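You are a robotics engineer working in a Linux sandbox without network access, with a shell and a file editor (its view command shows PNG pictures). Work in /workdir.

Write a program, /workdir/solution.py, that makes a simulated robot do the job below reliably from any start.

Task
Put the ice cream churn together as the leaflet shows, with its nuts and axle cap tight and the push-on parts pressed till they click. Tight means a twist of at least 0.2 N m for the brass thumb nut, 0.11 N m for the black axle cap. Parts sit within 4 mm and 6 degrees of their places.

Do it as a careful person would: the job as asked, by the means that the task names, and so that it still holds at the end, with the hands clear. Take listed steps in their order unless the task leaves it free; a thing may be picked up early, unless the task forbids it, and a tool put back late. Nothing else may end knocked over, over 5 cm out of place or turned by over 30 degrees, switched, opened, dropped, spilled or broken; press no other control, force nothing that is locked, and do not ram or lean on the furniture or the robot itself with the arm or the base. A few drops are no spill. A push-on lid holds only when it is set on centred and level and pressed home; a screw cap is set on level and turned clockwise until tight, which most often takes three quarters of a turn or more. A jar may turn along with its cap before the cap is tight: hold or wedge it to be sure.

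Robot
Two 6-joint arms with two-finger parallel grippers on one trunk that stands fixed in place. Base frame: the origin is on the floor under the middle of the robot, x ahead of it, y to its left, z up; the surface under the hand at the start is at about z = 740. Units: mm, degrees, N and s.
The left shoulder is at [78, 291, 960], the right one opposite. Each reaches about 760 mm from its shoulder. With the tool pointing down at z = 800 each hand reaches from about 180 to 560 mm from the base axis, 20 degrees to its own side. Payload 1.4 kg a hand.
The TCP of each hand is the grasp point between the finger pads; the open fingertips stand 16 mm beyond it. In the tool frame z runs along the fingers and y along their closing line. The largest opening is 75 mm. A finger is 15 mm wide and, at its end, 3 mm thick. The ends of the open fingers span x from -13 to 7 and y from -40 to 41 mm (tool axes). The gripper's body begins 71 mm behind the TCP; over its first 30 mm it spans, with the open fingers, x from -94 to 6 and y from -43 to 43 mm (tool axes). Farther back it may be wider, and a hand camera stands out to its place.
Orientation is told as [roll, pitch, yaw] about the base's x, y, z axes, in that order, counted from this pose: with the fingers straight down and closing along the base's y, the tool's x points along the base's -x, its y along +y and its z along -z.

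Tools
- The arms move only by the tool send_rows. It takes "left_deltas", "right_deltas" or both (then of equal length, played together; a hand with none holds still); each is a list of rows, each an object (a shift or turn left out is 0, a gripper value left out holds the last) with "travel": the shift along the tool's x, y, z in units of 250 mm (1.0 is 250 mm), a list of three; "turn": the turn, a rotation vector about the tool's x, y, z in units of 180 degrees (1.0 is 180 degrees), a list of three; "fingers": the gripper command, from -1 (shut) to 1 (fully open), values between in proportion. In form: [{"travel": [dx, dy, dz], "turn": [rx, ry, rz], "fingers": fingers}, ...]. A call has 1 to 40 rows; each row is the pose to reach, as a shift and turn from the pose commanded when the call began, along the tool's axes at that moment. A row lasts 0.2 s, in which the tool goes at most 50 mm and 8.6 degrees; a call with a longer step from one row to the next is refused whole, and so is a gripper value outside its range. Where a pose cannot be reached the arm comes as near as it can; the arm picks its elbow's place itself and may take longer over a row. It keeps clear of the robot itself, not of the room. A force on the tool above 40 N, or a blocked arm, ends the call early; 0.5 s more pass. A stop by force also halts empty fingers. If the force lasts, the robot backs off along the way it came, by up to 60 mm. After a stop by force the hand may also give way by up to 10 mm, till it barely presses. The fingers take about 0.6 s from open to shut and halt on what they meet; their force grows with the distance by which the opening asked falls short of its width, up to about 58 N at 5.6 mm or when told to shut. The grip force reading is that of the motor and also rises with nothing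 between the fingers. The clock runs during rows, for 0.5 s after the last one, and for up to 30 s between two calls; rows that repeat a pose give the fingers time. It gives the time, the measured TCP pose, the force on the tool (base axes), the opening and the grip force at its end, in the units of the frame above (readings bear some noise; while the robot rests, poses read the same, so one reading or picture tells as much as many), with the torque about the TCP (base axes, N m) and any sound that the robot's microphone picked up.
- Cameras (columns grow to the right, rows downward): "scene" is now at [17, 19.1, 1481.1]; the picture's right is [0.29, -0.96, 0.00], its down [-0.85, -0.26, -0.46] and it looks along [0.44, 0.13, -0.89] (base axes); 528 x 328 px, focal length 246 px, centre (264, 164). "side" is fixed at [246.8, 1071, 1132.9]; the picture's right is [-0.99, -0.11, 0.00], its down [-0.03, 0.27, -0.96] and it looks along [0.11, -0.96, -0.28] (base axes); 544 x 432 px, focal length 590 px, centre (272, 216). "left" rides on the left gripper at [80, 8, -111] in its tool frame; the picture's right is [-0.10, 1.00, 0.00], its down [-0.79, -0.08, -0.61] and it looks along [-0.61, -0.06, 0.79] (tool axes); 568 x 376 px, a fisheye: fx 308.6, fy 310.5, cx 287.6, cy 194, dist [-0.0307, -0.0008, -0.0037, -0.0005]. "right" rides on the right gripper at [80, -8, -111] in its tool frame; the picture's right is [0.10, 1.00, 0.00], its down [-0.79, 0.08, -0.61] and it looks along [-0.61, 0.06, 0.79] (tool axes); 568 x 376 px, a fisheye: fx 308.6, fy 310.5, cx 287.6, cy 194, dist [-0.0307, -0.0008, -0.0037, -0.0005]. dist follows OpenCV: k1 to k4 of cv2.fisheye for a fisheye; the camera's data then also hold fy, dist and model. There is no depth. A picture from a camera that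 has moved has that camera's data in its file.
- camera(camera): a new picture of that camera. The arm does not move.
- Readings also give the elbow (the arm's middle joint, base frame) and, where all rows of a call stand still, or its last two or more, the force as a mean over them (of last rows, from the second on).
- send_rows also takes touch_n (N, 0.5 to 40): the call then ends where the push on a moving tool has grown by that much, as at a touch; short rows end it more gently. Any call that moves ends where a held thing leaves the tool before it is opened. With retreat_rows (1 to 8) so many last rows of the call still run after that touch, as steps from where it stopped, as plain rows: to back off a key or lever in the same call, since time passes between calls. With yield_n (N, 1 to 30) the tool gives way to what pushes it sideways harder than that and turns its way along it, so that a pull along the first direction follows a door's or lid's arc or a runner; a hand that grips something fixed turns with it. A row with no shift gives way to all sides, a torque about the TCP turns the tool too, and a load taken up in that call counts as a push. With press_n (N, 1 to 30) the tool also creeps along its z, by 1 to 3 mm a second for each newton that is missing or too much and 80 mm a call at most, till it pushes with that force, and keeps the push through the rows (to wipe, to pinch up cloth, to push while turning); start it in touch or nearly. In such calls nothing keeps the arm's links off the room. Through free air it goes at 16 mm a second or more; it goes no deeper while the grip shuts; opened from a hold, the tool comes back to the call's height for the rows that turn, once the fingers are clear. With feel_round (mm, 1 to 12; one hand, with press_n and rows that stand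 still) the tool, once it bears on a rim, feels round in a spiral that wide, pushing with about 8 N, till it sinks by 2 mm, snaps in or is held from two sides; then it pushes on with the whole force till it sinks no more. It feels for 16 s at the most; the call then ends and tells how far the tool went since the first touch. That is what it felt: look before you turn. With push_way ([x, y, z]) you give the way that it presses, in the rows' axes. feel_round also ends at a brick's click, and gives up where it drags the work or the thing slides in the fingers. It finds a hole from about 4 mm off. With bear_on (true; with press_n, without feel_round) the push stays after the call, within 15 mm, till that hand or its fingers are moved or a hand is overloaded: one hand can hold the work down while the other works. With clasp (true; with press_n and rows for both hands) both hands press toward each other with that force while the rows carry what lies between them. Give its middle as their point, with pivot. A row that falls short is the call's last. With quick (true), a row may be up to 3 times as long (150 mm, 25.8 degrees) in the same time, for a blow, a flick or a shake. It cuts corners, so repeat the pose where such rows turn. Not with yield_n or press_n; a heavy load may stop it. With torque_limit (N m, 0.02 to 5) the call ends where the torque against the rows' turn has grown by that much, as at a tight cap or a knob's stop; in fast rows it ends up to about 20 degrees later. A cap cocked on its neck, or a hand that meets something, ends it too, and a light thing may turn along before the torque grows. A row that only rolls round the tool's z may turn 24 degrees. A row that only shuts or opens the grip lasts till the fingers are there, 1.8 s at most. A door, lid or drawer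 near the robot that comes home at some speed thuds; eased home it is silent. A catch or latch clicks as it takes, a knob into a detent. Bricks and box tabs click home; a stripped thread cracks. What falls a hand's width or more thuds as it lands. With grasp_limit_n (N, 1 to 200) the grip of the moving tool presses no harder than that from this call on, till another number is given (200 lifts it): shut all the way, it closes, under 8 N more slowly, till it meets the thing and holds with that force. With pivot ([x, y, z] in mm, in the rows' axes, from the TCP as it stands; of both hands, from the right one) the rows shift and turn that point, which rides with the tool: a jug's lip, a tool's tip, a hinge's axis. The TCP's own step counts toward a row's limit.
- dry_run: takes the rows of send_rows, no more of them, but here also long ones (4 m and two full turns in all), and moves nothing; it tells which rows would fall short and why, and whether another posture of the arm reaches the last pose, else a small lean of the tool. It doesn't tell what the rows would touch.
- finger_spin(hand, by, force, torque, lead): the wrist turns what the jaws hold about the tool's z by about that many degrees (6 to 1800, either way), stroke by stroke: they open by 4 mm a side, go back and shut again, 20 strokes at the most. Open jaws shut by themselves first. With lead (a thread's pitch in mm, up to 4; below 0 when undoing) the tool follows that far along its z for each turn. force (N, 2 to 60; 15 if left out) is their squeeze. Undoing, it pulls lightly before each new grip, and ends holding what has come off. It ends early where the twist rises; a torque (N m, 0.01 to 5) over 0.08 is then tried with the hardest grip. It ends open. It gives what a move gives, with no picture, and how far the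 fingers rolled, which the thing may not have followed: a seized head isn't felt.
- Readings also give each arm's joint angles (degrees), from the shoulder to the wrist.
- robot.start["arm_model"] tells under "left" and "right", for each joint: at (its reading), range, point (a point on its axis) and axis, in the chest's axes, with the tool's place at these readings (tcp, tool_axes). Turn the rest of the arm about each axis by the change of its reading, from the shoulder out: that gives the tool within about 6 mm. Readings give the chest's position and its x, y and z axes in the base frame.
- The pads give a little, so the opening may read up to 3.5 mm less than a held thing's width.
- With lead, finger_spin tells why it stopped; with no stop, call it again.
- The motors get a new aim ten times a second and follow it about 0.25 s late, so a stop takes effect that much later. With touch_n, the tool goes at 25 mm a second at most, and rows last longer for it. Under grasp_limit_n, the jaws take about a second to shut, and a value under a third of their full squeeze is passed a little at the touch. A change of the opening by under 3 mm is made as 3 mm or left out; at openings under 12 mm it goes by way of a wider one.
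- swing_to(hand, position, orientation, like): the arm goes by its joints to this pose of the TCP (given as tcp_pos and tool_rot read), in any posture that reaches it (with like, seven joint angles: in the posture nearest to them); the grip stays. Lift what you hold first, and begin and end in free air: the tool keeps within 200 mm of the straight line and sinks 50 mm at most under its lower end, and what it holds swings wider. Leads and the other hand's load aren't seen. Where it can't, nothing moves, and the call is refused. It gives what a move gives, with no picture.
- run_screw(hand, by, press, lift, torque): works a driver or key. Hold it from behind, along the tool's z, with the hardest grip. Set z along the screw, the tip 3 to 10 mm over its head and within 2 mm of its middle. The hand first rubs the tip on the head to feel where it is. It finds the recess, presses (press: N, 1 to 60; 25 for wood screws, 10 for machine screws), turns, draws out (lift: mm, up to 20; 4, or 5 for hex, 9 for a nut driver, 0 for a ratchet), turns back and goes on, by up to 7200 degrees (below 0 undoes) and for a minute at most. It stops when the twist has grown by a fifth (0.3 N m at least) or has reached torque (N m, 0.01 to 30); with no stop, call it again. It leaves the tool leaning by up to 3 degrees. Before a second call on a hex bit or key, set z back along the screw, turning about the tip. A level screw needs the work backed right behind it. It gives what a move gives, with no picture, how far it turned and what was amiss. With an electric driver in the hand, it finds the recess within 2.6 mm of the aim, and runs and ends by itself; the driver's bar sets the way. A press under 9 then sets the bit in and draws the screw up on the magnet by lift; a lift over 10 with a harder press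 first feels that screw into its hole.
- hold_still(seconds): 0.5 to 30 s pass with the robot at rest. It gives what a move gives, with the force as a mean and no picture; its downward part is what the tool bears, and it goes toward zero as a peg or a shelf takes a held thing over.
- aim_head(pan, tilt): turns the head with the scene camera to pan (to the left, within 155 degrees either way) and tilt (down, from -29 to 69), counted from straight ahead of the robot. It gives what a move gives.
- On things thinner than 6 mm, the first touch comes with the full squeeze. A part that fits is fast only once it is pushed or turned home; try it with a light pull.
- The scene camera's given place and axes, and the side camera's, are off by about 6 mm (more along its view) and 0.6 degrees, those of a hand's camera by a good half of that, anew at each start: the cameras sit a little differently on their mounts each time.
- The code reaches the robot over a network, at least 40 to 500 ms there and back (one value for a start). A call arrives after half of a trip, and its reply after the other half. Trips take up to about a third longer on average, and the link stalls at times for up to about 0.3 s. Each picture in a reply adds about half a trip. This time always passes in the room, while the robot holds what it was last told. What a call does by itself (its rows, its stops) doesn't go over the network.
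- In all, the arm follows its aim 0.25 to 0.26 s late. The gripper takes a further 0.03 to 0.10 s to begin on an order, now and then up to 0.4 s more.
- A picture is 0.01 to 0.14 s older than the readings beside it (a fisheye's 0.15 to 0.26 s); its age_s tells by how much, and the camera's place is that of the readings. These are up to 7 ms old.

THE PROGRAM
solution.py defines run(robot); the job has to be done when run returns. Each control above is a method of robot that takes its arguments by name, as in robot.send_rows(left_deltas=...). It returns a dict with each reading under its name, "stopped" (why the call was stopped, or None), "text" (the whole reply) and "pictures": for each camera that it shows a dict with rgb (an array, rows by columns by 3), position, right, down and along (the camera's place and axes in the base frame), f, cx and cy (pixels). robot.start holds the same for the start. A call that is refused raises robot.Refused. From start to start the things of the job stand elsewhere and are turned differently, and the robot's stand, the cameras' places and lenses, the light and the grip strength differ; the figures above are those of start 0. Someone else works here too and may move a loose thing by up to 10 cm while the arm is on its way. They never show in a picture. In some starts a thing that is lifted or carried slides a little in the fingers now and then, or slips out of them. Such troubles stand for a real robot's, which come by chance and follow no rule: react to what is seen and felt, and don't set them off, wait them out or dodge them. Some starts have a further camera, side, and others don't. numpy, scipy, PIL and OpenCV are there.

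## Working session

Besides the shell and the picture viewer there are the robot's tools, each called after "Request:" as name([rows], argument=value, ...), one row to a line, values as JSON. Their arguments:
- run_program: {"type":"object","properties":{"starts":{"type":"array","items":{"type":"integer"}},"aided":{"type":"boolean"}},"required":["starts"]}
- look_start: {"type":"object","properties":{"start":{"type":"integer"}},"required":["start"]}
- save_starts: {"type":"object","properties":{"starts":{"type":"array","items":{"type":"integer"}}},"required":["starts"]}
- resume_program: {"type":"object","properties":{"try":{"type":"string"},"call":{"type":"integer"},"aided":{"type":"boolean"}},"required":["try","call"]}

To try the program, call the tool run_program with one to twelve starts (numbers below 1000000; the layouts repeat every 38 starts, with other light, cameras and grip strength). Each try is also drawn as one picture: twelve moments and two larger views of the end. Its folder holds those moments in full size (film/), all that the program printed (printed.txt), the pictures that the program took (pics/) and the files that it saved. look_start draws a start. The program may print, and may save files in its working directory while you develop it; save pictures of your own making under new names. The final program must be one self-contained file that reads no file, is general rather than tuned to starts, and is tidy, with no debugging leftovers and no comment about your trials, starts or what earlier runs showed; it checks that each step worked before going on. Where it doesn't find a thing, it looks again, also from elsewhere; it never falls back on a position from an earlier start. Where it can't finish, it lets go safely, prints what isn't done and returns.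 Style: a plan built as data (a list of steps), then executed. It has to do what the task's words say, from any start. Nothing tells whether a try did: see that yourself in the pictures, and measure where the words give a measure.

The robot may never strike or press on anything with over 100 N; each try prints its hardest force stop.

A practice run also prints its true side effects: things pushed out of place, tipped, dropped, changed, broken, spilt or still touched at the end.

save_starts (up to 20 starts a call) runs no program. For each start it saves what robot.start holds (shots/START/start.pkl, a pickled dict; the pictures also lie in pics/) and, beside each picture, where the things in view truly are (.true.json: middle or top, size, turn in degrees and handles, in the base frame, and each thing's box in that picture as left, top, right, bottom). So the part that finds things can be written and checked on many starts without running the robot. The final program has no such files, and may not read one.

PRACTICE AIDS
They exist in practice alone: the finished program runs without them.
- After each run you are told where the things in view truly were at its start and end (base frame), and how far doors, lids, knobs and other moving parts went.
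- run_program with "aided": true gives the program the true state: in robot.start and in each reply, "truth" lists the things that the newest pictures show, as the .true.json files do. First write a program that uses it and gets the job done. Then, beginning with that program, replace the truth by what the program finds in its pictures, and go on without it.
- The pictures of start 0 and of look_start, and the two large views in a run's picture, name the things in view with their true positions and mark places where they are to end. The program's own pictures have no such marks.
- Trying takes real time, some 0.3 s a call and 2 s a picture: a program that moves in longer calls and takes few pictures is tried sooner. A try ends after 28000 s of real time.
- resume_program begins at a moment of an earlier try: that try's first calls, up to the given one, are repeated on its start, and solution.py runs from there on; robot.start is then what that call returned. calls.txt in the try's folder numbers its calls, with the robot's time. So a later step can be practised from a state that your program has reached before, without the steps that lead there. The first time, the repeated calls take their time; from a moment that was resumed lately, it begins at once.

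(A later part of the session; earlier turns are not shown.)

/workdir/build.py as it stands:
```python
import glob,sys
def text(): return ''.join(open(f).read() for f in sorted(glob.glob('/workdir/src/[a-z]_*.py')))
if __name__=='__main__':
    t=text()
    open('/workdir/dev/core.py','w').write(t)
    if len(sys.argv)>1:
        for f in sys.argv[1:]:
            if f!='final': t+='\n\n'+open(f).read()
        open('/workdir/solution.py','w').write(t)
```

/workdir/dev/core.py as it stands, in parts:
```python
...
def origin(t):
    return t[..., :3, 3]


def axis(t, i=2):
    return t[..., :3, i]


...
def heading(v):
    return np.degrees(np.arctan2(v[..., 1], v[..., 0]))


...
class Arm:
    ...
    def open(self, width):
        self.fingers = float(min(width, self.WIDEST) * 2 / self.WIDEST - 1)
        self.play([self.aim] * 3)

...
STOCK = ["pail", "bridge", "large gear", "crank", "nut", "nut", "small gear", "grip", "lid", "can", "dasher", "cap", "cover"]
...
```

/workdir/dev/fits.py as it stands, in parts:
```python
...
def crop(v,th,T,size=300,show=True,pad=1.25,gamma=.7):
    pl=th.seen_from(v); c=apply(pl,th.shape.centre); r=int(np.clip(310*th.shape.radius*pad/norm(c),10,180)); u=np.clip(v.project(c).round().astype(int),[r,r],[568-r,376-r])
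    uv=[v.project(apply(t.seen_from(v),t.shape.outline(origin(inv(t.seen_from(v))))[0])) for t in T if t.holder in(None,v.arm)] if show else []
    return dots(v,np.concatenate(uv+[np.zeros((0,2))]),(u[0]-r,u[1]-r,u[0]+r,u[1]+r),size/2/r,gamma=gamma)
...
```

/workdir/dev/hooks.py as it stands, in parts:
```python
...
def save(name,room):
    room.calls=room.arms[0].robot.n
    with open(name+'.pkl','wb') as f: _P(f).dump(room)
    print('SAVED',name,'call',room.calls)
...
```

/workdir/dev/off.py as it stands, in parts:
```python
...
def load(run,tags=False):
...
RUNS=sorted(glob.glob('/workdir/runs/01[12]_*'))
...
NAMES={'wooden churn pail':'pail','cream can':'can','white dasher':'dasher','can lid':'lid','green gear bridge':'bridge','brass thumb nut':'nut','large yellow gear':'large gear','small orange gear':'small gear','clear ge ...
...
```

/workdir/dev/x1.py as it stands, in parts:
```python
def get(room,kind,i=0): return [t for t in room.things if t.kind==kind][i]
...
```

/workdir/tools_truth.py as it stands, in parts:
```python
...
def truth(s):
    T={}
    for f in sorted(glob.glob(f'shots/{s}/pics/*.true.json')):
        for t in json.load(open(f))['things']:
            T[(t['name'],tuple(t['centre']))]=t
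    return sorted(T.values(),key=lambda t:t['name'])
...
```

```bash
cd /workdir && cat tools_truth.py mont.py dev/t16.py dev/t17.py dev/off.py dev/lay.py dev/plays.py dev/fits.py && ls runs && ls runs/027_start29 runs/027_start29/film && python3 -c "
from tools_truth import *
import json
for t in truth(29): print(t)
"
```

```text
import json,glob,pickle
def truth(s):
    T={}
    for f in sorted(glob.glob(f'shots/{s}/pics/*.true.json')):
        for t in json.load(open(f))['things']:
            T[(t['name'],tuple(t['centre']))]=t
    return sorted(T.values(),key=lambda t:t['name'])
if __name__=='__main__':
    import collections
    by=collections.defaultdict(list)
    for s in range(38):
        for t in truth(s): by[t['name']].append((s,t))
    for n,l in by.items():
        print('==',n,len(l), set(tuple(t['size']) for s,t in l), set(k for s,t in l for k in t))
        print('; '.join(f"{s}:{int(t['centre'][0])},{int(t['centre'][1])},{int(t['centre'][2])} y{int(t['yaw'])} t{t['tilt']}" for s,t in l))
import sys
from PIL import Image, ImageDraw
def mont(files,out,cols=3,scale=1,rot=False,crop=None):
    ims=[Image.open(f).convert('RGB') if isinstance(f,str) else Image.fromarray(f) for f in files]
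    if crop: ims=[i.crop(crop) for i in ims]
    if rot: ims=[i.rotate(180) for i in ims]
    ims=[i.resize((int(i.width*scale),int(i.height*scale)),Image.LANCZOS) for i in ims]
    W=max(i.width for i in ims);H=max(i.height for i in ims)
    m=Image.new('RGB',(W*min(cols,len(ims)),H*((len(ims)+cols-1)//cols)))
    for i,im in enumerate(ims):
        m.paste(im,((i%cols)*W,(i//cols)*H))
        if isinstance(files[i],str): ImageDraw.Draw(m).text(((i%cols)*W+3,(i//cols)*H+3),files[i].split('/')[-1],fill=(255,0,255))
    m.save(out)
if __name__=='__main__':
    import argparse
    p=argparse.ArgumentParser(); p.add_argument('f',nargs='+'); p.add_argument('-c',type=int,default=3); p.add_argument('-s',type=float,default=1); p.add_argument('-r',action='store_true'); p.add_argument('-o',default='v/a.png'); p.add_argument('-k',default=None)
    a=p.parse_args(); mont(a.f,a.o,a.c,a.s,a.r,tuple(map(int,a.k.split(','))) if a.k else None)
from off import *
ORDER=['pail','bridge','large gear','crank','nut','nut','small gear','grip','lid','can','dasher','cap','cover']
def f(run):
    arms,V,T=loadc(run); o=run[-2:]; ts=[]; t0=time.time()
    known=[find_leaflet(Chart(V,(420,-550),(1000,750)))]; t=[t for t in T if 'leaf' in t['name']] or T; t=t[0]; ts.append(time.time()-t0)
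    o+=f" leaflet {apply(known[0].pose,[96.5,0,132])-t['centre']} {heading(axis(known[0].pose,0))-90-t['yaw']:.0f}"
    chart=Chart(V,(150,-650),(880,750))
    for k in ORDER:
        t0=time.time(); th=search(chart,k,known,[LYING] if k=='grip' else [UPRIGHT]); ts.append(time.time()-t0)
        if th is None: o+=f'\n  {k} NONE'; continue
        known.append(th); e=err(th,T)
        if not(norm(e[:3])<8 and abs(e[3])<25 and abs(e[4])<6): o+=f'\n  {k} {e} {th.match:.2f} {th.colour:.2f} '+str([(err(r,T).round().tolist(),float(round(r.match,2))) for r in th.rivals])
    print(o,'\n',np.array([t.match for t in known[1:]]),np.round(ts,1) if run[-2:]=='38' else round(sum(ts)),flush=True)
    pickle.dump([(t.kind,t.pose) for t in known],open(run+'/things.pkl','wb'))
par(f,[RUNS[int(i)-38] for i in sys.argv[1:]] or RUNS)
from off import *
def f(run):
    arms,V,T=loadc(run); th=[Thing(*x) for x in pickle.load(open(run+'/things.pkl','rb'))][1:]; t0=time.time(); e0=[a.calibration.errors for a in arms]
    p=th[0]; p0=p.pose; p.expect(at(*origin(p.pose)[:2],TABLE)@rz(heading(axis(p.pose,0))),(8,8,.3,.1,.1,30)); p.pose=p0
    adjust(V,th,(3,2,2),th,arms)
    for t in th[1:]: p0=t.pose; t.expect_at_rest(.5); t.pose=p0
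    adjust(V,th,(2,1.5,1.5),th,arms)
    E=np.array([err(t,T) for t in th]); savec(run,arms,'calB'); pickle.dump(([(t.kind,t.pose) for t in th],[v.nudge for v in V]),open(run+'/thingsB.pkl','wb'))
    print(run[-2:],round(time.time()-t0),np.median(E,0),np.median(abs(E-np.median(E,0)),0),np.std([v.nudge for v in V],0),*[(a.calibration.errors-e)[9:12] for a,e in zip(arms,e0)]); return E,[t.match for t in th],[t.kind for t in th]
R=par(f,RUNS); E=np.array([r[0] for r in R]); M=np.array([r[1] for r in R])
for i,k in enumerate(R[0][2]): print(k,np.median(E[:,i],0),np.percentile(abs(E[:,i]),80,0),abs(E[:,i]).max(0),M[:,i].min().round(2),M[:,i].mean().round(2))
import os; os.environ["OPENBLAS_NUM_THREADS"]="1"
from core import *
import pickle,glob,time,sys,types
sys.path.insert(0,'/workdir'); from mont import mont
np.set_printoptions(precision=2,suppress=True,linewidth=220)
def campose(pic):
    R=np.array([pic['right'],pic['down'],pic['along']],float).T; u,_,v=np.linalg.svd(R); return pose(pic['position'],u@v)
class A: held=None; swing=0; opening=75.
def load(run,tags=False):
    L=pickle.load(open(run+'/log.pkl','rb')); arms={}; views=[]; T={}
    for e in L:
        if e['tag'] and not tags: continue
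        h=e['h']; p=e['pic']; p['rgb']=cv2.imdecode(p['rgb'],1)
        if h not in arms:
            a=arms[h]=A(); a.name=h; a.side=SIDES[h]; a.calibration=Calibration(SIDES[h],inv(links(SIDES[h],e['q'])[-1])@campose(p)); a.q=np.array([-50.]*6)
        a=arms[h]; a.swing=np.sign(e['q'][0]-a.q[0]); a.q=e['q']; views.append(View(a,p)); views[-1].e=e
        for t in e['truth']:
            if not any(n==t['name'] and norm(np.subtract(c,t['centre']))<5 for n,c in T): T[(t['name'],tuple(t['centre']))]=t
    return list(arms.values()),views,list(T.values())
RUNS=sorted(glob.glob('/workdir/runs/01[12]_*'))
def load8(run):
    from tools_truth import truth
    import os
    cal=pickle.load(open('/workdir/dev/cal008.pkl','rb')); L=pickle.load(open(f'/workdir/runs/{run}/log.pkl','rb')); arms=[]; V=[]
    for h in SIDES:
        a=A(); a.name=h; a.side=SIDES[h]; a.calibration=cal[run,h]; a.q=np.zeros(6); arms.append(a)
        for e in L:
            if e['kind']=='cam' and e['c']==h:
                s=e['state']; r=s[h+'_tool_rot']; q=joints_for(a.side,pose(s[h+'_tcp_pos'])@rz(r[2])@ry(r[1])@rx(r[0])@ry(180))
                a.swing=np.sign(q[0]-a.q[0]); a.q=q; a.opening=s[h+'_gripper_width']; V.append(View(a,e['pic']))
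    d=os.getcwd(); os.chdir('/workdir'); T=truth(int(run.split('start')[1])); os.chdir(d)
    return arms,V,T
RUNS8=('008_start5','008_start2','008_start24')
NAMES={'wooden churn pail':'pail','cream can':'can','white dasher':'dasher','can lid':'lid','green gear bridge':'bridge','brass thumb nut':'nut','large yellow gear':'large gear','small orange gear':'small gear','clear gear cover':'cover','green crank':'crank','red crank grip':'grip','black axle cap':'cap'}
def loadc(run,name='calA'):
    arms,V,T=load(run)
    for a,(m,e) in zip(arms,pickle.load(open(run+f'/{name}.pkl','rb'))): a.calibration=Calibration(a.side,m,e)
    for v in V: v.place()
    return arms,V,T
def savec(run,arms,name): pickle.dump([(a.calibration.given_mount,a.calibration.errors) for a in arms],open(run+f'/{name}.pkl','wb'))
def par(f,L):
    import multiprocessing as mp
    with mp.Pool(2) as p: return p.map(f,L,1)
cv2.setNumThreads(0)
def dots(v,uv,box=None,k=2.5,col=(255,0,255),gamma=1,im=None):
    l,t,r,b=box or (0,0,568,376)
    if im is None: im=cv2.resize((255*(v.rgb[t:b,l:r]/255)**gamma).astype(np.uint8),None,fx=k,fy=k,interpolation=cv2.INTER_CUBIC)
    for p in (uv-[l,t]+.5)*k-.5: cv2.circle(im,tuple((p*16).round().astype(int)),10,col,-1,cv2.LINE_AA,4)
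    return im
SIZES={'pail':75,'can':50,'dasher':69.5,'lid':11,'bridge':25,'nut':7.5,'large gear':14,'small gear':5,'cover':9.5,'crank':12.5,'grip':19,'cap':8}
def err(th,T):
    c=apply(th.pose,np.array([28.5*(th.kind=='crank'),0,SIZES[th.kind]])); L=[t for t in T if NAMES.get(t['name'])==th.kind]
    if not L: return np.zeros(5)*np.nan
    t=min(L,key=lambda t:norm(c-t['centre']))
    return np.r_[c-t['centre'],angle(axis(th.pose),UP)-t['tilt'],wrap(heading(axis(th.pose,0))-t['yaw']+90*(th.kind=='crank'),PERIODS[th.kind])*(PERIODS[th.kind]>30)]
import sys; sys.path.insert(0,'/workdir'); sys.path.insert(0,'/workdir/src')
from a_geom import *
from tools_truth import truth
from mont import mont
ims=[]
col={'pail':(150,80,20),'cream':(90,90,90),'dasher':(200,0,200),'lid':(160,160,160),'bridge':(0,150,0),'yellow':(220,200,0),'nut':(160,130,0),'orange':(255,120,0),'cover':(0,200,200),'green crank':(0,100,0),'cap':(0,0,0),'grip':(255,0,0),'board':(120,150,255),'leaflet':(0,0,255)}
k=.3
for s in range(38):
    im=np.full((300,420,3),255,np.uint8); f=lambda p:(int((780-p[1])*k),int((980-p[0])*k))
    for y in(300,-300):
        cv2.circle(im,f((60,y)),int(450*k),(200,200,200)); cv2.circle(im,f((60,y)),int(650*k),(230,230,230)); cv2.circle(im,f((60,y)),3,(0,0,0))
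    o=[]
    for t in truth(s):
        c=[v for n,v in col.items() if n in t['name']][0]; a,b,h=np.array(t['size'])/2
        P=np.array([[a,b,0],[-a,b,0],[-a,-b,0],[a,-b,0]])@rz(t['yaw']).T+t['centre']
        if a==b: cv2.circle(im,f(t['centre']),int(a*k),c,-1)
        else: cv2.polylines(im,[np.array([f(p) for p in P])],True,c,1)
        d=[int(np.hypot(t['centre'][0]-60,t['centre'][1]-y)) for y in(300,-300)]
        if 'leaf' in t['name']:
            if s<6: print(t)
        elif min(d)>530: o.append((t['name'].split()[-1],d))
    print(s,o)
    cv2.putText(im,str(s),(5,20),0,.6,(0,0,0)); im[0]=0; im[:,0]=0; ims.append(im)
mont(ims[:20],'/workdir/v/a.png',4,1);mont(ims[20:],'/workdir/v/b.png',4,1)
import pickle,sys,glob,numpy as np
np.set_printoptions(precision=2,suppress=True,linewidth=220,floatmode='fixed',sign=' ')
def loadall(f):
    o=[]; f=open(f,'rb')
    while 1:
        try: o.append(pickle.load(f))
        except EOFError: return o
if __name__=='__main__':
    L=loadall(glob.glob(f'/workdir/runs/{sys.argv[1]}*')[0]+'/plays.pkl'); a,b=int(sys.argv[2]),int(sys.argv[3]); last={}
    for e in L:
        p=last.get(e['h'],e); last[e['h']]=e
        if a<=e['n']<=b: print(e['n'],e['h'][0],[x for x in e['by'] if x not in('glide','move')][0][:6].ljust(6),'%2d'%e['rows'],'dq',np.clip(e['q']-p['q'],-9,9),'lag',e['aim']-e['q'],*([e['tool'][:3,3].round(1),e['opening']] if len(sys.argv)>4 else []))
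from off import *
from plays import loadall
import json
from PIL import Image
def rundir(r): return glob.glob(f'/workdir/runs/{r}*')[0]
def pics(run):
    """camera call number -> picture dict"""
    d=rundir(run); calls=[int(l.split()[0]) for l in open(d+'/calls.txt') if l.split()[-1]=='camera']
    fs=sorted([f for f in glob.glob(d+'/pics/*.png') if not os.path.basename(f).startswith('000_')],key=lambda f:int(os.path.basename(f).split('_')[0]))
    return dict(zip(calls[::-1],fs[::-1]))
def getfit(f,P):
    arms={}; V=[]
    for v in f['views']:
        if v['n'] not in P: continue
        a=arms.setdefault(v['h'],A()); a.name=v['h']; a.side=SIDES[a.name]; a.calibration=Calibration(a.side,*v['cal']); a.q=v['q']; a.swing=v['swing']; a.opening=v['opening']
        p=json.load(open(P[v['n']][:-4]+'.json')); p['rgb']=np.array(Image.open(P[v['n']]).convert('RGB'))
        w=View(a,p); w.nudge=v['nudge']; w.place(); w.truth=v['truth']; w.n=v['n']; V.append(w)
    T=[]
    for t in f['things']:
        th=Thing(t['kind'],t['pose']); th.holder=t['holder'] and arms.get(t['holder'],A()); th.fit=t['fit']; th.match=t['match']; th.expect(*t['prior']); T.append(th)
    return V,T
def crop(v,th,T,size=300,show=True,pad=1.25,gamma=.7):
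    pl=th.seen_from(v); c=apply(pl,th.shape.centre); r=int(np.clip(310*th.shape.radius*pad/norm(c),10,180)); u=np.clip(v.project(c).round().astype(int),[r,r],[568-r,376-r])
    uv=[v.project(apply(t.seen_from(v),t.shape.outline(origin(inv(t.seen_from(v))))[0])) for t in T if t.holder in(None,v.arm)] if show else []
    return dots(v,np.concatenate(uv+[np.zeros((0,2))]),(u[0]-r,u[1]-r,u[0]+r,u[1]+r),size/2/r,gamma=gamma)
if __name__=='__main__':
    P=pics(sys.argv[1]); F=loadall(rundir(sys.argv[1])+'/fits.pkl')
    if len(sys.argv)==2:
        for i,f in enumerate(F): print(i,f['by'],[v['n'] for v in f['views']],[(t['kind'],round(float(t['match']),2)) for t in f['things'] if t['fit']])
    else:
        ims=[]
        for a in sys.argv[2:]:
            i,*r=a.split(':'); V,T=getfit(F[int(i)],P); T=[t for t in T if t.fit]
            for v in (V if not r or not r[0] else [V[int(r[0])]]): ims+=[crop(v,T[0],T,224,s,float(r[1]) if r[1:] else 1.25) for s in (0,1)]
        mont(ims,'/workdir/v/a.png',6)
003_start1
004_start0
005_start6
006_start6
007_start0
008_start2
008_start24
008_start5
009_start24
010_start2
010_start24
011_start38
011_start39
012_start40
012_start41
012_start42
012_start43
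012_start44
012_start45
012_start46
012_start47
012_start48
012_start49
012_start50
012_start51
013_start29
014_start24
014_start29
014_start5
015_start29
016_start29
017_start29
018_start29
019_start29
020_start29
021_start29
022_start29
023_start29
024_start29
025_start29
026_start29
027_start29
028_start29
029_start29
030_start29
runs/027_start29:
calls.txt
film
film.png
fits.pkl
grip.pkl
held_grip.pkl
over_grip.pkl
pics
plays.pkl
printed.txt
solution.py

runs/027_start29/film:
00_1582s.png
01_1667s.png
02_1667s.png
03_1755s.png
04_1848s.png
05_1848s.png
06_1946s.png
07_1946s.png
08_2050s.png
09_2160s.png
10_2160s.png
11_2238s.png
{'name': 'black axle cap', 'centre': [444.0, -398.0, 756.0], 'size': [24.0, 24.0, 16.0], 'yaw': -7.0, 'tilt': 0, 'foot_top_z': [748.0, 764.0], 'box': [275, 167, 284, 175]}
{'name': 'blue gear board', 'centre': [379.0, -293.0, 745.0], 'size': [240.0, 300.0, 11.0], 'yaw': -92.0, 'tilt': 0, 'foot_top_z': [740.0, 751.0], 'box': [237, 167, 367, 228]}
{'name': 'brass thumb nut', 'centre': [255.0, -281.0, 755.0], 'size': [27.0, 27.0, 15.0], 'yaw': -50.0, 'tilt': 0, 'foot_top_z': [748.0, 763.0], 'box': [340, 193, 353, 203]}
{'name': 'brass thumb nut', 'centre': [513.0, -399.0, 755.0], 'size': [27.0, 27.0, 15.0], 'yaw': 68.0, 'tilt': 0, 'foot_top_z': [748.0, 763.0], 'box': [248, 163, 259, 172]}
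{'name': 'can lid', 'centre': [411.0, 308.0, 759.0], 'size': [90.0, 90.0, 22.0], 'yaw': -74.0, 'tilt': 0, 'foot_top_z': [748.0, 770.0], 'box': [140, 333, 203, 376]}
{'name': 'clear gear cover', 'centre': [356.0, -323.0, 757.0], 'size': [90.0, 60.0, 19.0], 'yaw': -92.0, 'tilt': 0, 'foot_top_z': [748.0, 767.0], 'box': [290, 174, 324, 198]}
{'name': 'cream can', 'centre': [488.0, 393.0, 798.0], 'size': [84.0, 84.0, 100.0], 'yaw': -74.0, 'tilt': 0, 'foot_top_z': [748.0, 848.0], 'box': [46, 308, 125, 411]}
{'name': 'green crank', 'centre': [435.0, -248.0, 760.0], 'size': [28.0, 85.0, 25.0], 'yaw': -2.0, 'tilt': 0, 'foot_top_z': [748.0, 773.0], 'box': [265, 182, 275, 193]}
{'name': 'green gear bridge', 'centre': [258.0, 271.0, 773.0], 'size': [206.0, 54.0, 50.0], 'yaw': 115.0, 'tilt': 16, 'foot_top_z': [737.0, 808.0], 'box': [256, 310, 306, 418]}
{'name': 'grey can board', 'centre': [419.0, 310.0, 747.0], 'size': [240.0, 300.0, 15.0], 'yaw': -74.0, 'tilt': 0, 'foot_top_z': [740.0, 755.0], 'box': [33, 306, 271, 427]}
{'name': 'large yellow gear', 'centre': [356.0, -224.0, 762.0], 'size': [44.0, 44.0, 28.0], 'yaw': -92.0, 'tilt': 0, 'foot_top_z': [748.0, 776.0], 'box': [286, 194, 308, 212]}
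{'name': 'red crank grip', 'centre': [588.0, -237.0, 751.0], 'size': [24.0, 24.0, 38.0], 'yaw': -90.0, 'tilt': 89, 'foot_top_z': [735.0, 768.0], 'box': [193, 186, 210, 197]}
{'name': 'small orange gear', 'centre': [276.0, -354.0, 753.0], 'size': [24.0, 24.0, 10.0], 'yaw': -92.0, 'tilt': 0, 'foot_top_z': [748.0, 758.0], 'box': [336, 181, 349, 190]}
{'name': 'white dasher', 'centre': [522.0, 278.0, 817.0], 'size': [74.0, 74.0, 139.0], 'yaw': -74.0, 'tilt': 0, 'foot_top_z': [748.0, 887.0], 'box': [82, 252, 138, 332]}
{'name': 'wooden churn pail', 'centre': [401.0, 6.0, 815.0], 'size': [204.0, 156.0, 150.0], 'yaw': 128.0, 'tilt': 0, 'foot_top_z': [740.0, 890.0], 'box': [200, 168, 287, 278]}
```

View /workdir/runs/027_start29/film.png

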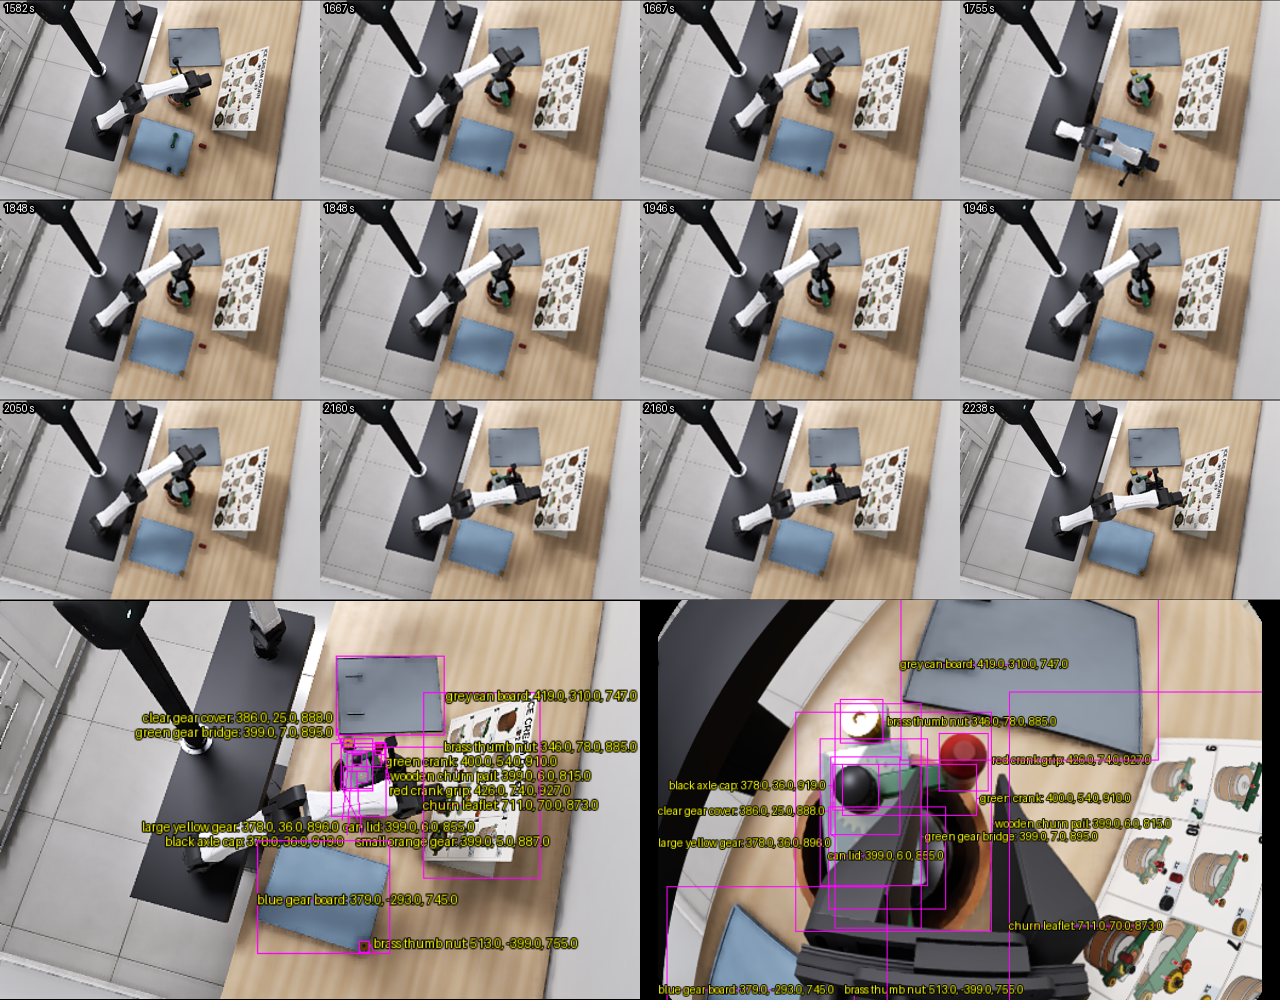

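```bash
cd /workdir && ls v pics start0/pics && cat runs/027_start29/printed.txt | tail -30 && sed -n '/^def run/,$p' runs/027_start29/solution.py && sed -n '/^def run/,$p' runs/026_start29/solution.py && sed -n '/^def run/,$p' runs/025_start29/solution.py && sed -n '/^def run/,$p' runs/024_start29/solution.py && sed -n '/^def run/,$p' runs/020_start29/solution.py && sed -n '/^def run/,$p' runs/016_start29/solution.py; cat dev/rect.py
```

```text
pics:

start0/pics:
000_left.json
000_left.png
000_right.json
000_right.png
000_scene.json
000_scene.png
000_side.json
000_side.png

v:
a.png
b.png
ba14.png
ba24.png
ba34.png
ba4.png
ba44.png
ba54.png
ba64.png
ba74.png
ba84.png
ba94.png
## grip 0.3 [ 607.13 -238.73  749.79] 85.8
 grasp right 4.7 45.0 [  7.  47. 101. -10.  91.  12.]
grip opening 21.8 [-1.01  0.08  0.07 -0.   -0.29 -0.21] [-0.64  0.24  0.03 -0.07 -0.18 -0.26]
 in hand 0.6300535178371051 [-0.24  0.24 -0.19  0.29 -1.3   0.52]
 seen [('grip', 0.59, array([-16.56,  -0.07,  24.55])), ('pail', 0.55, array([399.33,   5.88, 739.84])), ('bridge', 0.35, array([399.22,   7.15, 869.99])), ('crank', 0.42, array([378.01,  36.63, 899.88]))]
 hover [-0.17 -0.   20.19  0.39  1.05  0.13] [-0.49  0.4  20.01  0.46  1.16  0.06]
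 hover [-0.91 -0.24 19.41  0.3   1.4   0.07] [-1.06  0.11 19.07  0.44  1.55  0.06]
SAVED over_grip call 1011
   set [-0.3 -0.5 18.1  0.1  1.   0.1] [2.1, 0.5, 0.4] 21.8
   poke [-0.3  0.4  8.8  0.4 -0.1  0. ] [-4.2, -2.5, -0.5] 21.8
   down [ 0.5  0.9  3.   0.2 -0.3 -0.3] [4.7, 1.8, -0.2] 21.8
   F3 -0.0 1.3   F6 -2.0 5.1   F9 -3.7 7.4   F12 -4.7 10.2   F15 -6.7 12.1 heard: snap   F18 -7.6 16.8   F21 -8.8 20.3   F24 -11.4 21.8   F27 -13.7 24.4
   relaxed [-1.6  1.9 -3.3  0.8 -0.6 -0.4] [1.4, 0.2, 2.2] 22.1
SAVED held_grip call 1023
   T wooden churn pail [399.0, 6.0, 815.0] 127.0 0 [740.0, 890.0]
   T red crank grip [426.0, 74.0, 927.0] -89.0 2 [907.0, 946.0]
SAVED grip call 1027
def run(robot):
    robot=Spy(robot); room=restore('/workdir/runs/026_start29/cap.pkl',robot); arm=room.arms[1]
    pail,crank,bridge,cap=[get(room,k) for k in ('pail','crank','bridge','cap')]
    put(room,get(room,'grip'),crank,at(60,0,10),R,15,24,ringmarks(8,20,60),[pail,bridge,crank],27)
def run(robot):
    robot=Spy(robot); room=restore('/workdir/runs/025_start29/cover.pkl',robot); arm=room.arms[1]
    pail,can,dasher,lid,bridge,cover,gear=[get(room,k) for k in ('pail','can','dasher','lid','bridge','cover','large gear')]
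    cover.pose=bridge.pose@at(22,0,8); gear.pose=bridge.pose@gear.rel
    put(room,get(room,'crank'),bridge,at(36,0,30),R[:1]-90,11,30,ringmarks(8,40,36),[pail,bridge,gear],24)
    put(room,get(room,'cap'),bridge,at(36,0,40),R,10,20,ringmarks(8,45,36),[pail,bridge,gear,get(room,'crank')],6,let=False)
    screw(room,arm,16,25,.2,20); save('cap',room)
def run(robot):
    robot=Spy(robot); room=restore('/workdir/runs/024_start29/small_gear.pkl',robot); arm=room.arms[1]
    pail,can,dasher,lid,bridge=[get(room,k) for k in ('pail','can','dasher','lid','bridge')]
    put(room,get(room,'large gear'),bridge,at(36,0,12),R,38,46,ringmarks(8,40,36),[pail,bridge],24)
    put(room,get(room,'cover'),bridge,at(22,0,8),R[:1],42,50,ringmarks(25,20,22),[pail,bridge],30)
def run(robot):
    robot=Spy(robot); room=restore('/workdir/runs/020_start29/held_nut.pkl',robot); sync(room,'023_start29',547); arm=room.arms[1]
    pail,can,dasher,lid,bridge=[get(room,k) for k in ('pail','can','dasher','lid','bridge')]
    th=arm.held; place=th.parent.pose@th.rel; arm.held=th.holder=None; th.pose=place; arm.fingers=0.
    D=pail.pose@rz(-2)@inv(pail.pose)
    for t in (pail,can,dasher,lid,bridge,th): t.pose=D@t.pose
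    put(room,get(room,'small gear'),dasher,at(z=128),R,11,20,ringmarks(8,130),[pail,bridge,dasher],24)
    put(room,get(room,'large gear'),bridge,at(36,0,12),R,38,46,ringmarks(8,40,36),[pail,bridge],24)
    put(room,get(room,'cover'),bridge,at(22,0,8),R[:1],42,50,ringmarks(25,20,22),[pail,bridge],30)
def run(robot):
    robot=Spy(robot); room=restore('/workdir/runs/016_start29/lid.pkl',robot)
    pail,can,dasher,lid,bridge=[get(room,k) for k in ('pail','can','dasher','lid','bridge')]
    put(room,bridge,pail,at(z=129),R[::12],24,32,np.r_[ringmarks(10,130,90),ringmarks(10,130,-90)],[pail,dasher,lid],12)
    put(room,get(room,'nut'),pail,at(90,0,137),R,13,25,ringmarks(10,140,90),[pail,bridge],9,let=False)
def run(robot):
    robot=Spy(robot); room=restore('/workdir/runs/015_start29/dasher.pkl',robot)
    pail,can,dasher,lid,bridge=[get(room,k) for k in ('pail','can','dasher','lid','bridge')]
    put(room,lid,dasher,at(z=92),R,47,55,np.r_[ringmarks(5,138),ringmarks(42,98)],[pail,can,dasher],24)
    put(room,bridge,pail,at(z=129),R[::12],24,32,np.r_[ringmarks(10,130,90),ringmarks(10,130,-90)],[pail,dasher,lid],12)
from vis0 import *
sys.path.insert(0,'/workdir'); from mont import mont
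ims=[]
for s in range(38):
    pic=pickle.load(open(f'/workdir/shots/{s}/start.pkl','rb'))['pictures']['scene']
    Y,X=np.meshgrid(np.arange(850,-750,-4),np.arange(1000,0,-4)); P=np.dstack([X,Y,X*0+740])
    im=sample(pic['rgb'],Lens(pic).project(apply(inv(campose(pic)),P))).copy(); cv2.putText(im,str(s),(5,20),0,.6,(255,0,255),2)
    for x in(200,300,400): im[(1000-x)//4,::4]=(255,0,0)
    ims.append(im)
mont(ims[:20],'/workdir/v/a.png',4,1.2);mont(ims[20:],'/workdir/v/b.png',4,1.2)
```

```bash
cd /workdir && python3 mont.py start0/pics/000_scene.png start0/pics/000_left.png -c 2 -s 1.4; cat runs/026_start29/printed.txt | cut -c1-220 | head -60; cat runs/025_start29/printed.txt | cut -c1-220
```

```text
## crank 0.49 [ 437.16 -219.96  748.98] 0.6
 grasp right 1.7 10.0 [ 10.  38. 104.  33. 100.  74.]
crank opening 26.9 [ 1.81 -1.14 -1.21  0.27  0.43 -0.22] [ 0.8  -1.25 -0.83  0.38  0.23 -0.22]
 in hand 0.3855755615738741 [ 0.49  0.17 -0.15  0.3  -1.66  0.36]
 seen [('crank', 0.39, array([-1.12,  0.19, 17.44])), ('pail', 0.48, array([399.6 ,   6.09, 739.93])), ('bridge', 0.34, array([399.51,   7.29, 869.9 ])), ('large gear', 0.15, array([378.66,  36.35, 882.99]))]
 hover [-0.16  0.48 16.76  0.36 -0.37 -0.19] [ 0.53  0.28 16.27  0.18 -0.79 -0.67]
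 hover [ 2.91  0.8  15.81  0.16 -0.91 -0.19] [ 2.89  0.72 15.29 -0.02 -1.19 -0.59]
SAVED over_crank call 768
   set [-0.7 -1.  15.6 -0.3 -0.3  0. ] [-2.8, -1.7, -2.4] 26.9
   poke [-0.9 -0.5  9.2 -0.4  0.4  0.1] [2.2, 2.2, 1.2] 26.9
   poke [ 0.2  0.8  5.6 -0.2  0.1  0.2] [-1.4, -0.8, 1.2] 26.9
   F3 2.4 0.8   F6 -1.6 6.7   F9 -2.5 7.0   F12 -3.4 11.3   F15 -3.8 14.1   F18 -5.3 15.5 heard: snap   F21 -6.0 21.6   F24 -6.6 22.6
   relaxed [ 0.2  1.6 -2.5  0.  -0.   0.2] [-2.6, -3.8, 0.3] 26.9
SAVED held_crank call 786
   T wooden churn pail [400.0, 6.0, 815.0] 126.0 0 [740.0, 890.0]
   T green crank [401.0, 54.0, 910.0] 129.0 2 [896.0, 924.0]
SAVED crank call 790
## cap 0.53 [ 444.87 -399.19  748.91] 0.6
 grasp right 1.5 5.0 [ -7.  45.  94.  43.  95. -70.]
cap opening 22.4 [-0.12  2.01 -2.18 -0.5   0.57 -0.3 ] [-0.81 -1.26 -0.53  0.2   0.49 -0.32]
 in hand 0.6389410074471769 [-0.81  0.19 -0.05 -0.36 -0.39 -0.06]
 seen [('cap', 0.73, array([-2.35,  0.33, 19.4 ])), ('pail', 0.6, array([399.18,   6.1 , 739.94])), ('bridge', 0.34, array([399.61,   6.73, 870.27])), ('large gear', 0.15, array([378.51,  36.75, 882.63])), ('crank', 0.4,
 hover [ 0.45 -0.54 14.67 -0.51 -0.29 -0.16] [ 1.48  0.17 14.62 -0.7  -0.54 -0.06]
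 hover [ 0.26  0.15 15.16 -0.41 -0.13 -0.12] [ 0.83  0.16 15.03 -0.5  -0.14 -0.07]
SAVED over_cap call 832
   set [ 0.7 -0.8 14.8 -0.7 -0.2  0.1] [-1.1, -0.2, -0.2] 22.4
   poke [0.2 0.6 5.2 0.3 0.4 0.1] [-1.9, -0.9, 0.7] 22.4
   F3 3.3 0.8   F6 0.9 4.7
   relaxed [ 1.4  1.1  1.9  0.8 -0.1  0.1] [-1.6, -2.9, -1.4] 22.4
SAVED held_cap call 836
stroke 50.0 -130.0 5
[378.0, 36.0, 923.0] 82.0 0 [400.0, 6.0] 127.0 5/10 6/12 1/12 8/9 9/6 5/5 6/10 4/8 3/6 
[378.0, 36.0, 922.0] -97.0 0 [400.0, 6.0] 127.0 5/11 4/11 7/10 8/12 5/9 5/7 4/8 5/9 5/8 
[378.0, 36.0, 922.0] 85.0 0 [400.0, 6.0] 127.0 9/11 5/14 5/9 4/11 7/8 2/11 8/7 6/11 5/14 
[378.0, 36.0, 921.0] -93.0 0 [400.0, 6.0] 127.0 5/14 8/8 6/10 5/12 6/11 4/9 8/8 7/10 4/9 
[378.0, 36.0, 921.0] 87.0 0 [400.0, 6.0] 127.0 8/13 5/13 0/13 6/11 4/9 2/9 3/14 5/6 4/4 
[378.0, 36.0, 920.0] -93.0 0 [400.0, 6.0] 127.0 6/11 3/13 5/11 7/9 1/8 6/10 5/9 7/16 4/6 
[378.0, 36.0, 920.0] 88.0 0 [399.0, 6.0] 127.0 5/9 5/10 3/11 6/10 4/9 7/9 8/7 4/6 4/6 
[378.0, 36.0, 919.0] -92.0 0 [399.0, 6.0] 127.0 8/5 7/10 8/9 7/13 7/10 3/13 9/8 8/9 21/22 
   T wooden churn pail [399.0, 6.0, 815.0] 127.0 0 [740.0, 890.0]
   T black axle cap [378.0, 36.0, 919.0] 90.0 0 [911.0, 927.0]
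SAVED cap call 967
## large gear 0.29 [ 356.63 -225.14  748.4 ] 1.5
 grasp right 1.4 15.0 [ 15.  24. 126.  27.  77. -76.]
large gear opening 19.6 [ 1.71 -0.2  -0.83  0.17  0.24  0.21] [ 0.3  -1.45 -0.58  0.28 -0.25  0.21]
 in hand 0.29286465569016495 [-0.22  0.09  1.09 -0.36 -0.71  0.45]
 seen [('large gear', 0.24, array([ 1.4 ,  0.23, 29.9 ])), ('pail', 0.6, array([399.51,   6.05, 740.1 ])), ('bridge', 0.41, array([399.47,   7.42, 870.45]))]
 hover [ 0.05  0.37 43.04  0.58  0.13 -0.04] [-0.42  0.79 42.75  0.04  0.49 -0.42]
 hover [-0.23  1.63 43.88  0.76  0.51  0.05] [-0.24  1.6  43.32  0.42  0.54 -0.19]
SAVED over_large_gear call 649
   set [-0.2  0.6 42.4  0.6  0.5 -0.3] [1.9, 3.0, 1.2] 19.6
   poke [-0.4 -0.1 31.  -0.6  0.5 -0.2] [-1.8, -1.7, -0.3] 19.6
   down [-0.3  2.2  7.6  0.5 -0.3  0.1] [4.5, 4.0, 1.5] 19.6
   F3 5.7 0.0   F6 4.6 2.6   F9 -3.1 3.4   F12 -4.7 9.7   F15 -5.3 12.4   F18 -6.0 15.9   F21 -6.5 19.2   F24 -8.1 21.6
   relaxed [ 0.6  2.  -2.9  0.1  0.   0.1] [-0.3, -1.6, 0.6] 19.6
SAVED held_large_gear call 660
   T wooden churn pail [400.0, 6.0, 815.0] 126.0 0 [740.0, 890.0]
   T large yellow gear [378.0, 36.0, 896.0] -148.0 0 [882.0, 910.0]
   T small orange gear [399.0, 5.0, 887.0] -94.0 0 [882.0, 892.0]
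SAVED large_gear call 664
## cover 0.37 [ 356.59 -323.68  747.73] 1.8
 grasp right 1.6 10.0 [ 10.  27. 129.  24. 100. -76.]
cover opening 59.9 [-0.22  0.02 -0.8   0.1  -0.01 -0.03] [ 0.61  1.13 -0.81 -0.2   0.08  0.07]
 in hand 0.2866512444510461 [-1.23  0.3  -0.75  0.8   0.33 -0.02]
 seen [('cover', 0.36, array([-3.37,  0.41, 20.16])), ('pail', 0.51, array([399.48,   6.09, 740.35])), ('bridge', 0.32, array([399.59,   7.45, 870.93]))]
 hover [-0.54 -1.14 46.1  -0.4  -0.23 -0.12] [ 0.58 -0.26 46.28 -0.3  -0.28 -0.05]
 hover [ 0.5  -1.21 45.84 -0.67 -0.27 -0.02] [ 0.75 -1.51 45.8  -0.58 -0.19 -0.02]
SAVED over_cover call 706
   set [ 0.2 -1.4 47.8 -0.8 -0.1 -0.1] [-3.5, -1.9, -1.7] 59.6
   poke [ 0.3 -0.2 37.2  0.6 -0.  -0.1] [-3.2, -1.6, -0.2] 59.6
   down [ 1.2  0.3 15.5 -0.1  0.2  0.3] [3.3, 2.2, 0.1] 59.6
   down [1.6 1.3 3.2 0.3 0.2 0. ] [-0.3, 0.0, 0.7] 59.6
   F3 0.5 1.7   F6 -0.8 5.6   F9 -1.6 8.7   F12 -2.5 12.3   F15 -4.1 12.5 heard: snap   F18 -4.7 16.2   F21 -5.6 19.9   F24 -6.8 21.5   F27 -8.0 24.8   F30 -12.6 26.1
   relaxed [-0.  -0.  -1.7 -0.1  0.1 -0.3] [-3.8, -1.9, 1.2] 59.6
SAVED held_cover call 720
   T wooden churn pail [400.0, 6.0, 815.0] 126.0 0 [740.0, 890.0]
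   T clear gear cover [386.0, 25.0, 888.0] 126.0 0 [878.0, 897.0]
SAVED cover call 724
```

View /workdir/v/a.png

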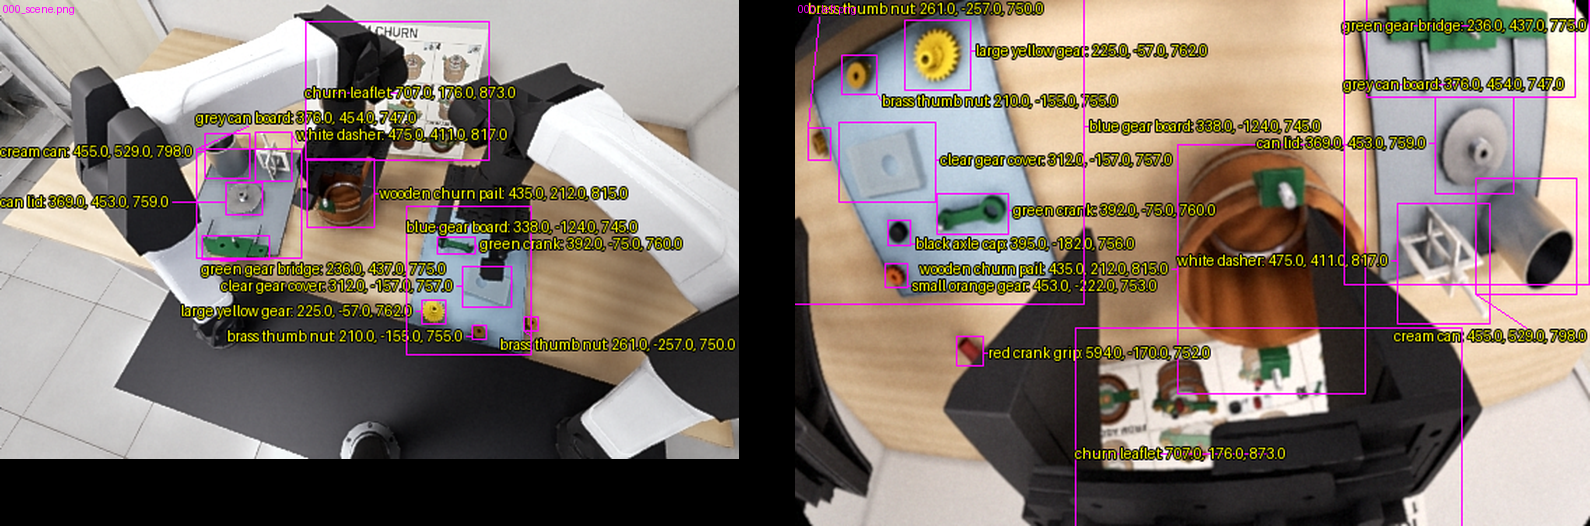

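```bash
cd /workdir && python3 build.py && cat > dev/t22.py <<'E'
from off import *
os.chdir('/workdir'); from tools_truth import truth
for run in RUNS:
    s=int(run[-2:])-38; th,_=pickle.load(open(run+'/thingsB.pkl','rb')); T=truth(s)
    g=[p for k,p in th if k=='grip'][0]; t=[t for t in T if 'grip' in t['name']]; b=[t for t in T if 'blue' in t['name']][0]; br=[p for k,p in th if k=='bridge'][0]; tb=[t for t in T if 'bridge' in t['name']]
    print(s,origin(g).round(),heading(axis(g)).round(),t and (t[0]['yaw'],t[0]['tilt']),b['yaw'],'bridge',heading(axis(br,0)).round(),br[2,:3],origin(br)[2].round(),tb and (tb[0]['yaw'],tb[0]['tilt']))
for s in range(38):
    T=truth(s); have=[NAMES.get(t['name']) for t in T]; miss=[k for k in set(STOCK) if have.count(k)<STOCK.count(k)]
    if miss or sum('board' in t['name'] for t in T)<2: print(s,miss,sum('board' in t['name'] for t in T))
E
cd dev && python3 t22.py
```

```text
0 [ 612. -168.  748.] -166.0 (-159.0, 88) -88.0 bridge -81.0 [ 0.01 -0.13  0.99] 749.0 (-81.0, 9)
1 [ 498. -318.  759.] -96.0 (84.0, 88) -86.0 bridge 83.0 [0. 0. 1.] 753.0 (83.0, 0)
2 [ 507. -251.  758.] 73.0 (-108.0, 88) -90.0 bridge -85.0 [-0.  0.  1.] 754.0 (-85.0, 0)
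3 [ 526. -122.  748.] -81.0 (61.0, 70) -90.0 bridge -81.0 [0.   0.02 1.  ] 750.0 (-81.0, 0)
4 [664.  -1. 751.] -146.0 (-45.0, 88) -77.0 bridge 174.0 [ 0.02 -0.16  0.99] 753.0 (174.0, 10)
5 [600. -63. 750.] 160.0 (73.0, 89) -92.0 bridge -78.0 [ 0.06 -0.    1.  ] 754.0 (-78.0, 4)
6 [535. -81. 749.] -73.0 (22.0, 89) -86.0 bridge -81.0 [0.06 0.23 0.97] 748.0 (-80.0, 13)
7 [ 546. -126.  755.] 172.0 (174.0, 85) -95.0 bridge 73.0 [-0.  0.  1.] 755.0 (73.0, 0)
8 [ 686. -132.  759.] 114.0 (-9.0, 89) -81.0 bridge -81.0 [-0. -0.  1.] 754.0 (-81.0, 0)
9 [ 611. -272.  760.] -144.0 (126.0, 88) -88.0 bridge -115.0 [-0.05  0.16  0.99] 752.0 (-116.0, 9)
10 [ 587. -196.  749.] 92.0 (-89.0, 88) -90.0 bridge 123.0 [-0.   -0.01  1.  ] 740.0 (123.0, 0)
11 [615. -38. 744.] -87.0 (12.0, 89) -89.0 bridge 100.0 [ 0. -0.  1.] 755.0 (100.0, 0)
12 [ 670. -165.  744.] -167.0 (103.0, 89) -90.0 bridge -88.0 [-0.  0.  1.] 754.0 (-88.0, 0)
13 [ 541. -198.  758.] -77.0 (105.0, 88) -93.0 bridge 70.0 [ 0.07 -0.15  0.99] 751.0 (70.0, 9)
15 [] 1
17 [] 1
34 [] 1
```

```bash
cd /workdir && sed -i 's/@rz(t\[.yaw.\]).T+/@rz(t["yaw"])[:3,:3].T+/' dev/lay.py && python3 dev/lay.py >/dev/null; python3 - <<'E'
from PIL import Image
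a=Image.open('/workdir/v/a.png'); b=Image.open('/workdir/v/b.png')
ims=[a.crop((420*(i%4),300*(i//4),420*(i%4+1),300*(i//4+1))) for i in range(20)]+[b.crop((420*(i%4),300*(i//4),420*(i%4+1),300*(i//4+1))) for i in range(18)]
m=Image.new('RGB',(280*6,200*7),'white')
for i,im in enumerate(ims): m.paste(im.resize((280,200),Image.LANCZOS),(280*(i%6),200*(i//6)))
m.save('/workdir/v/a.png')
E
```

```text
(no output)
```

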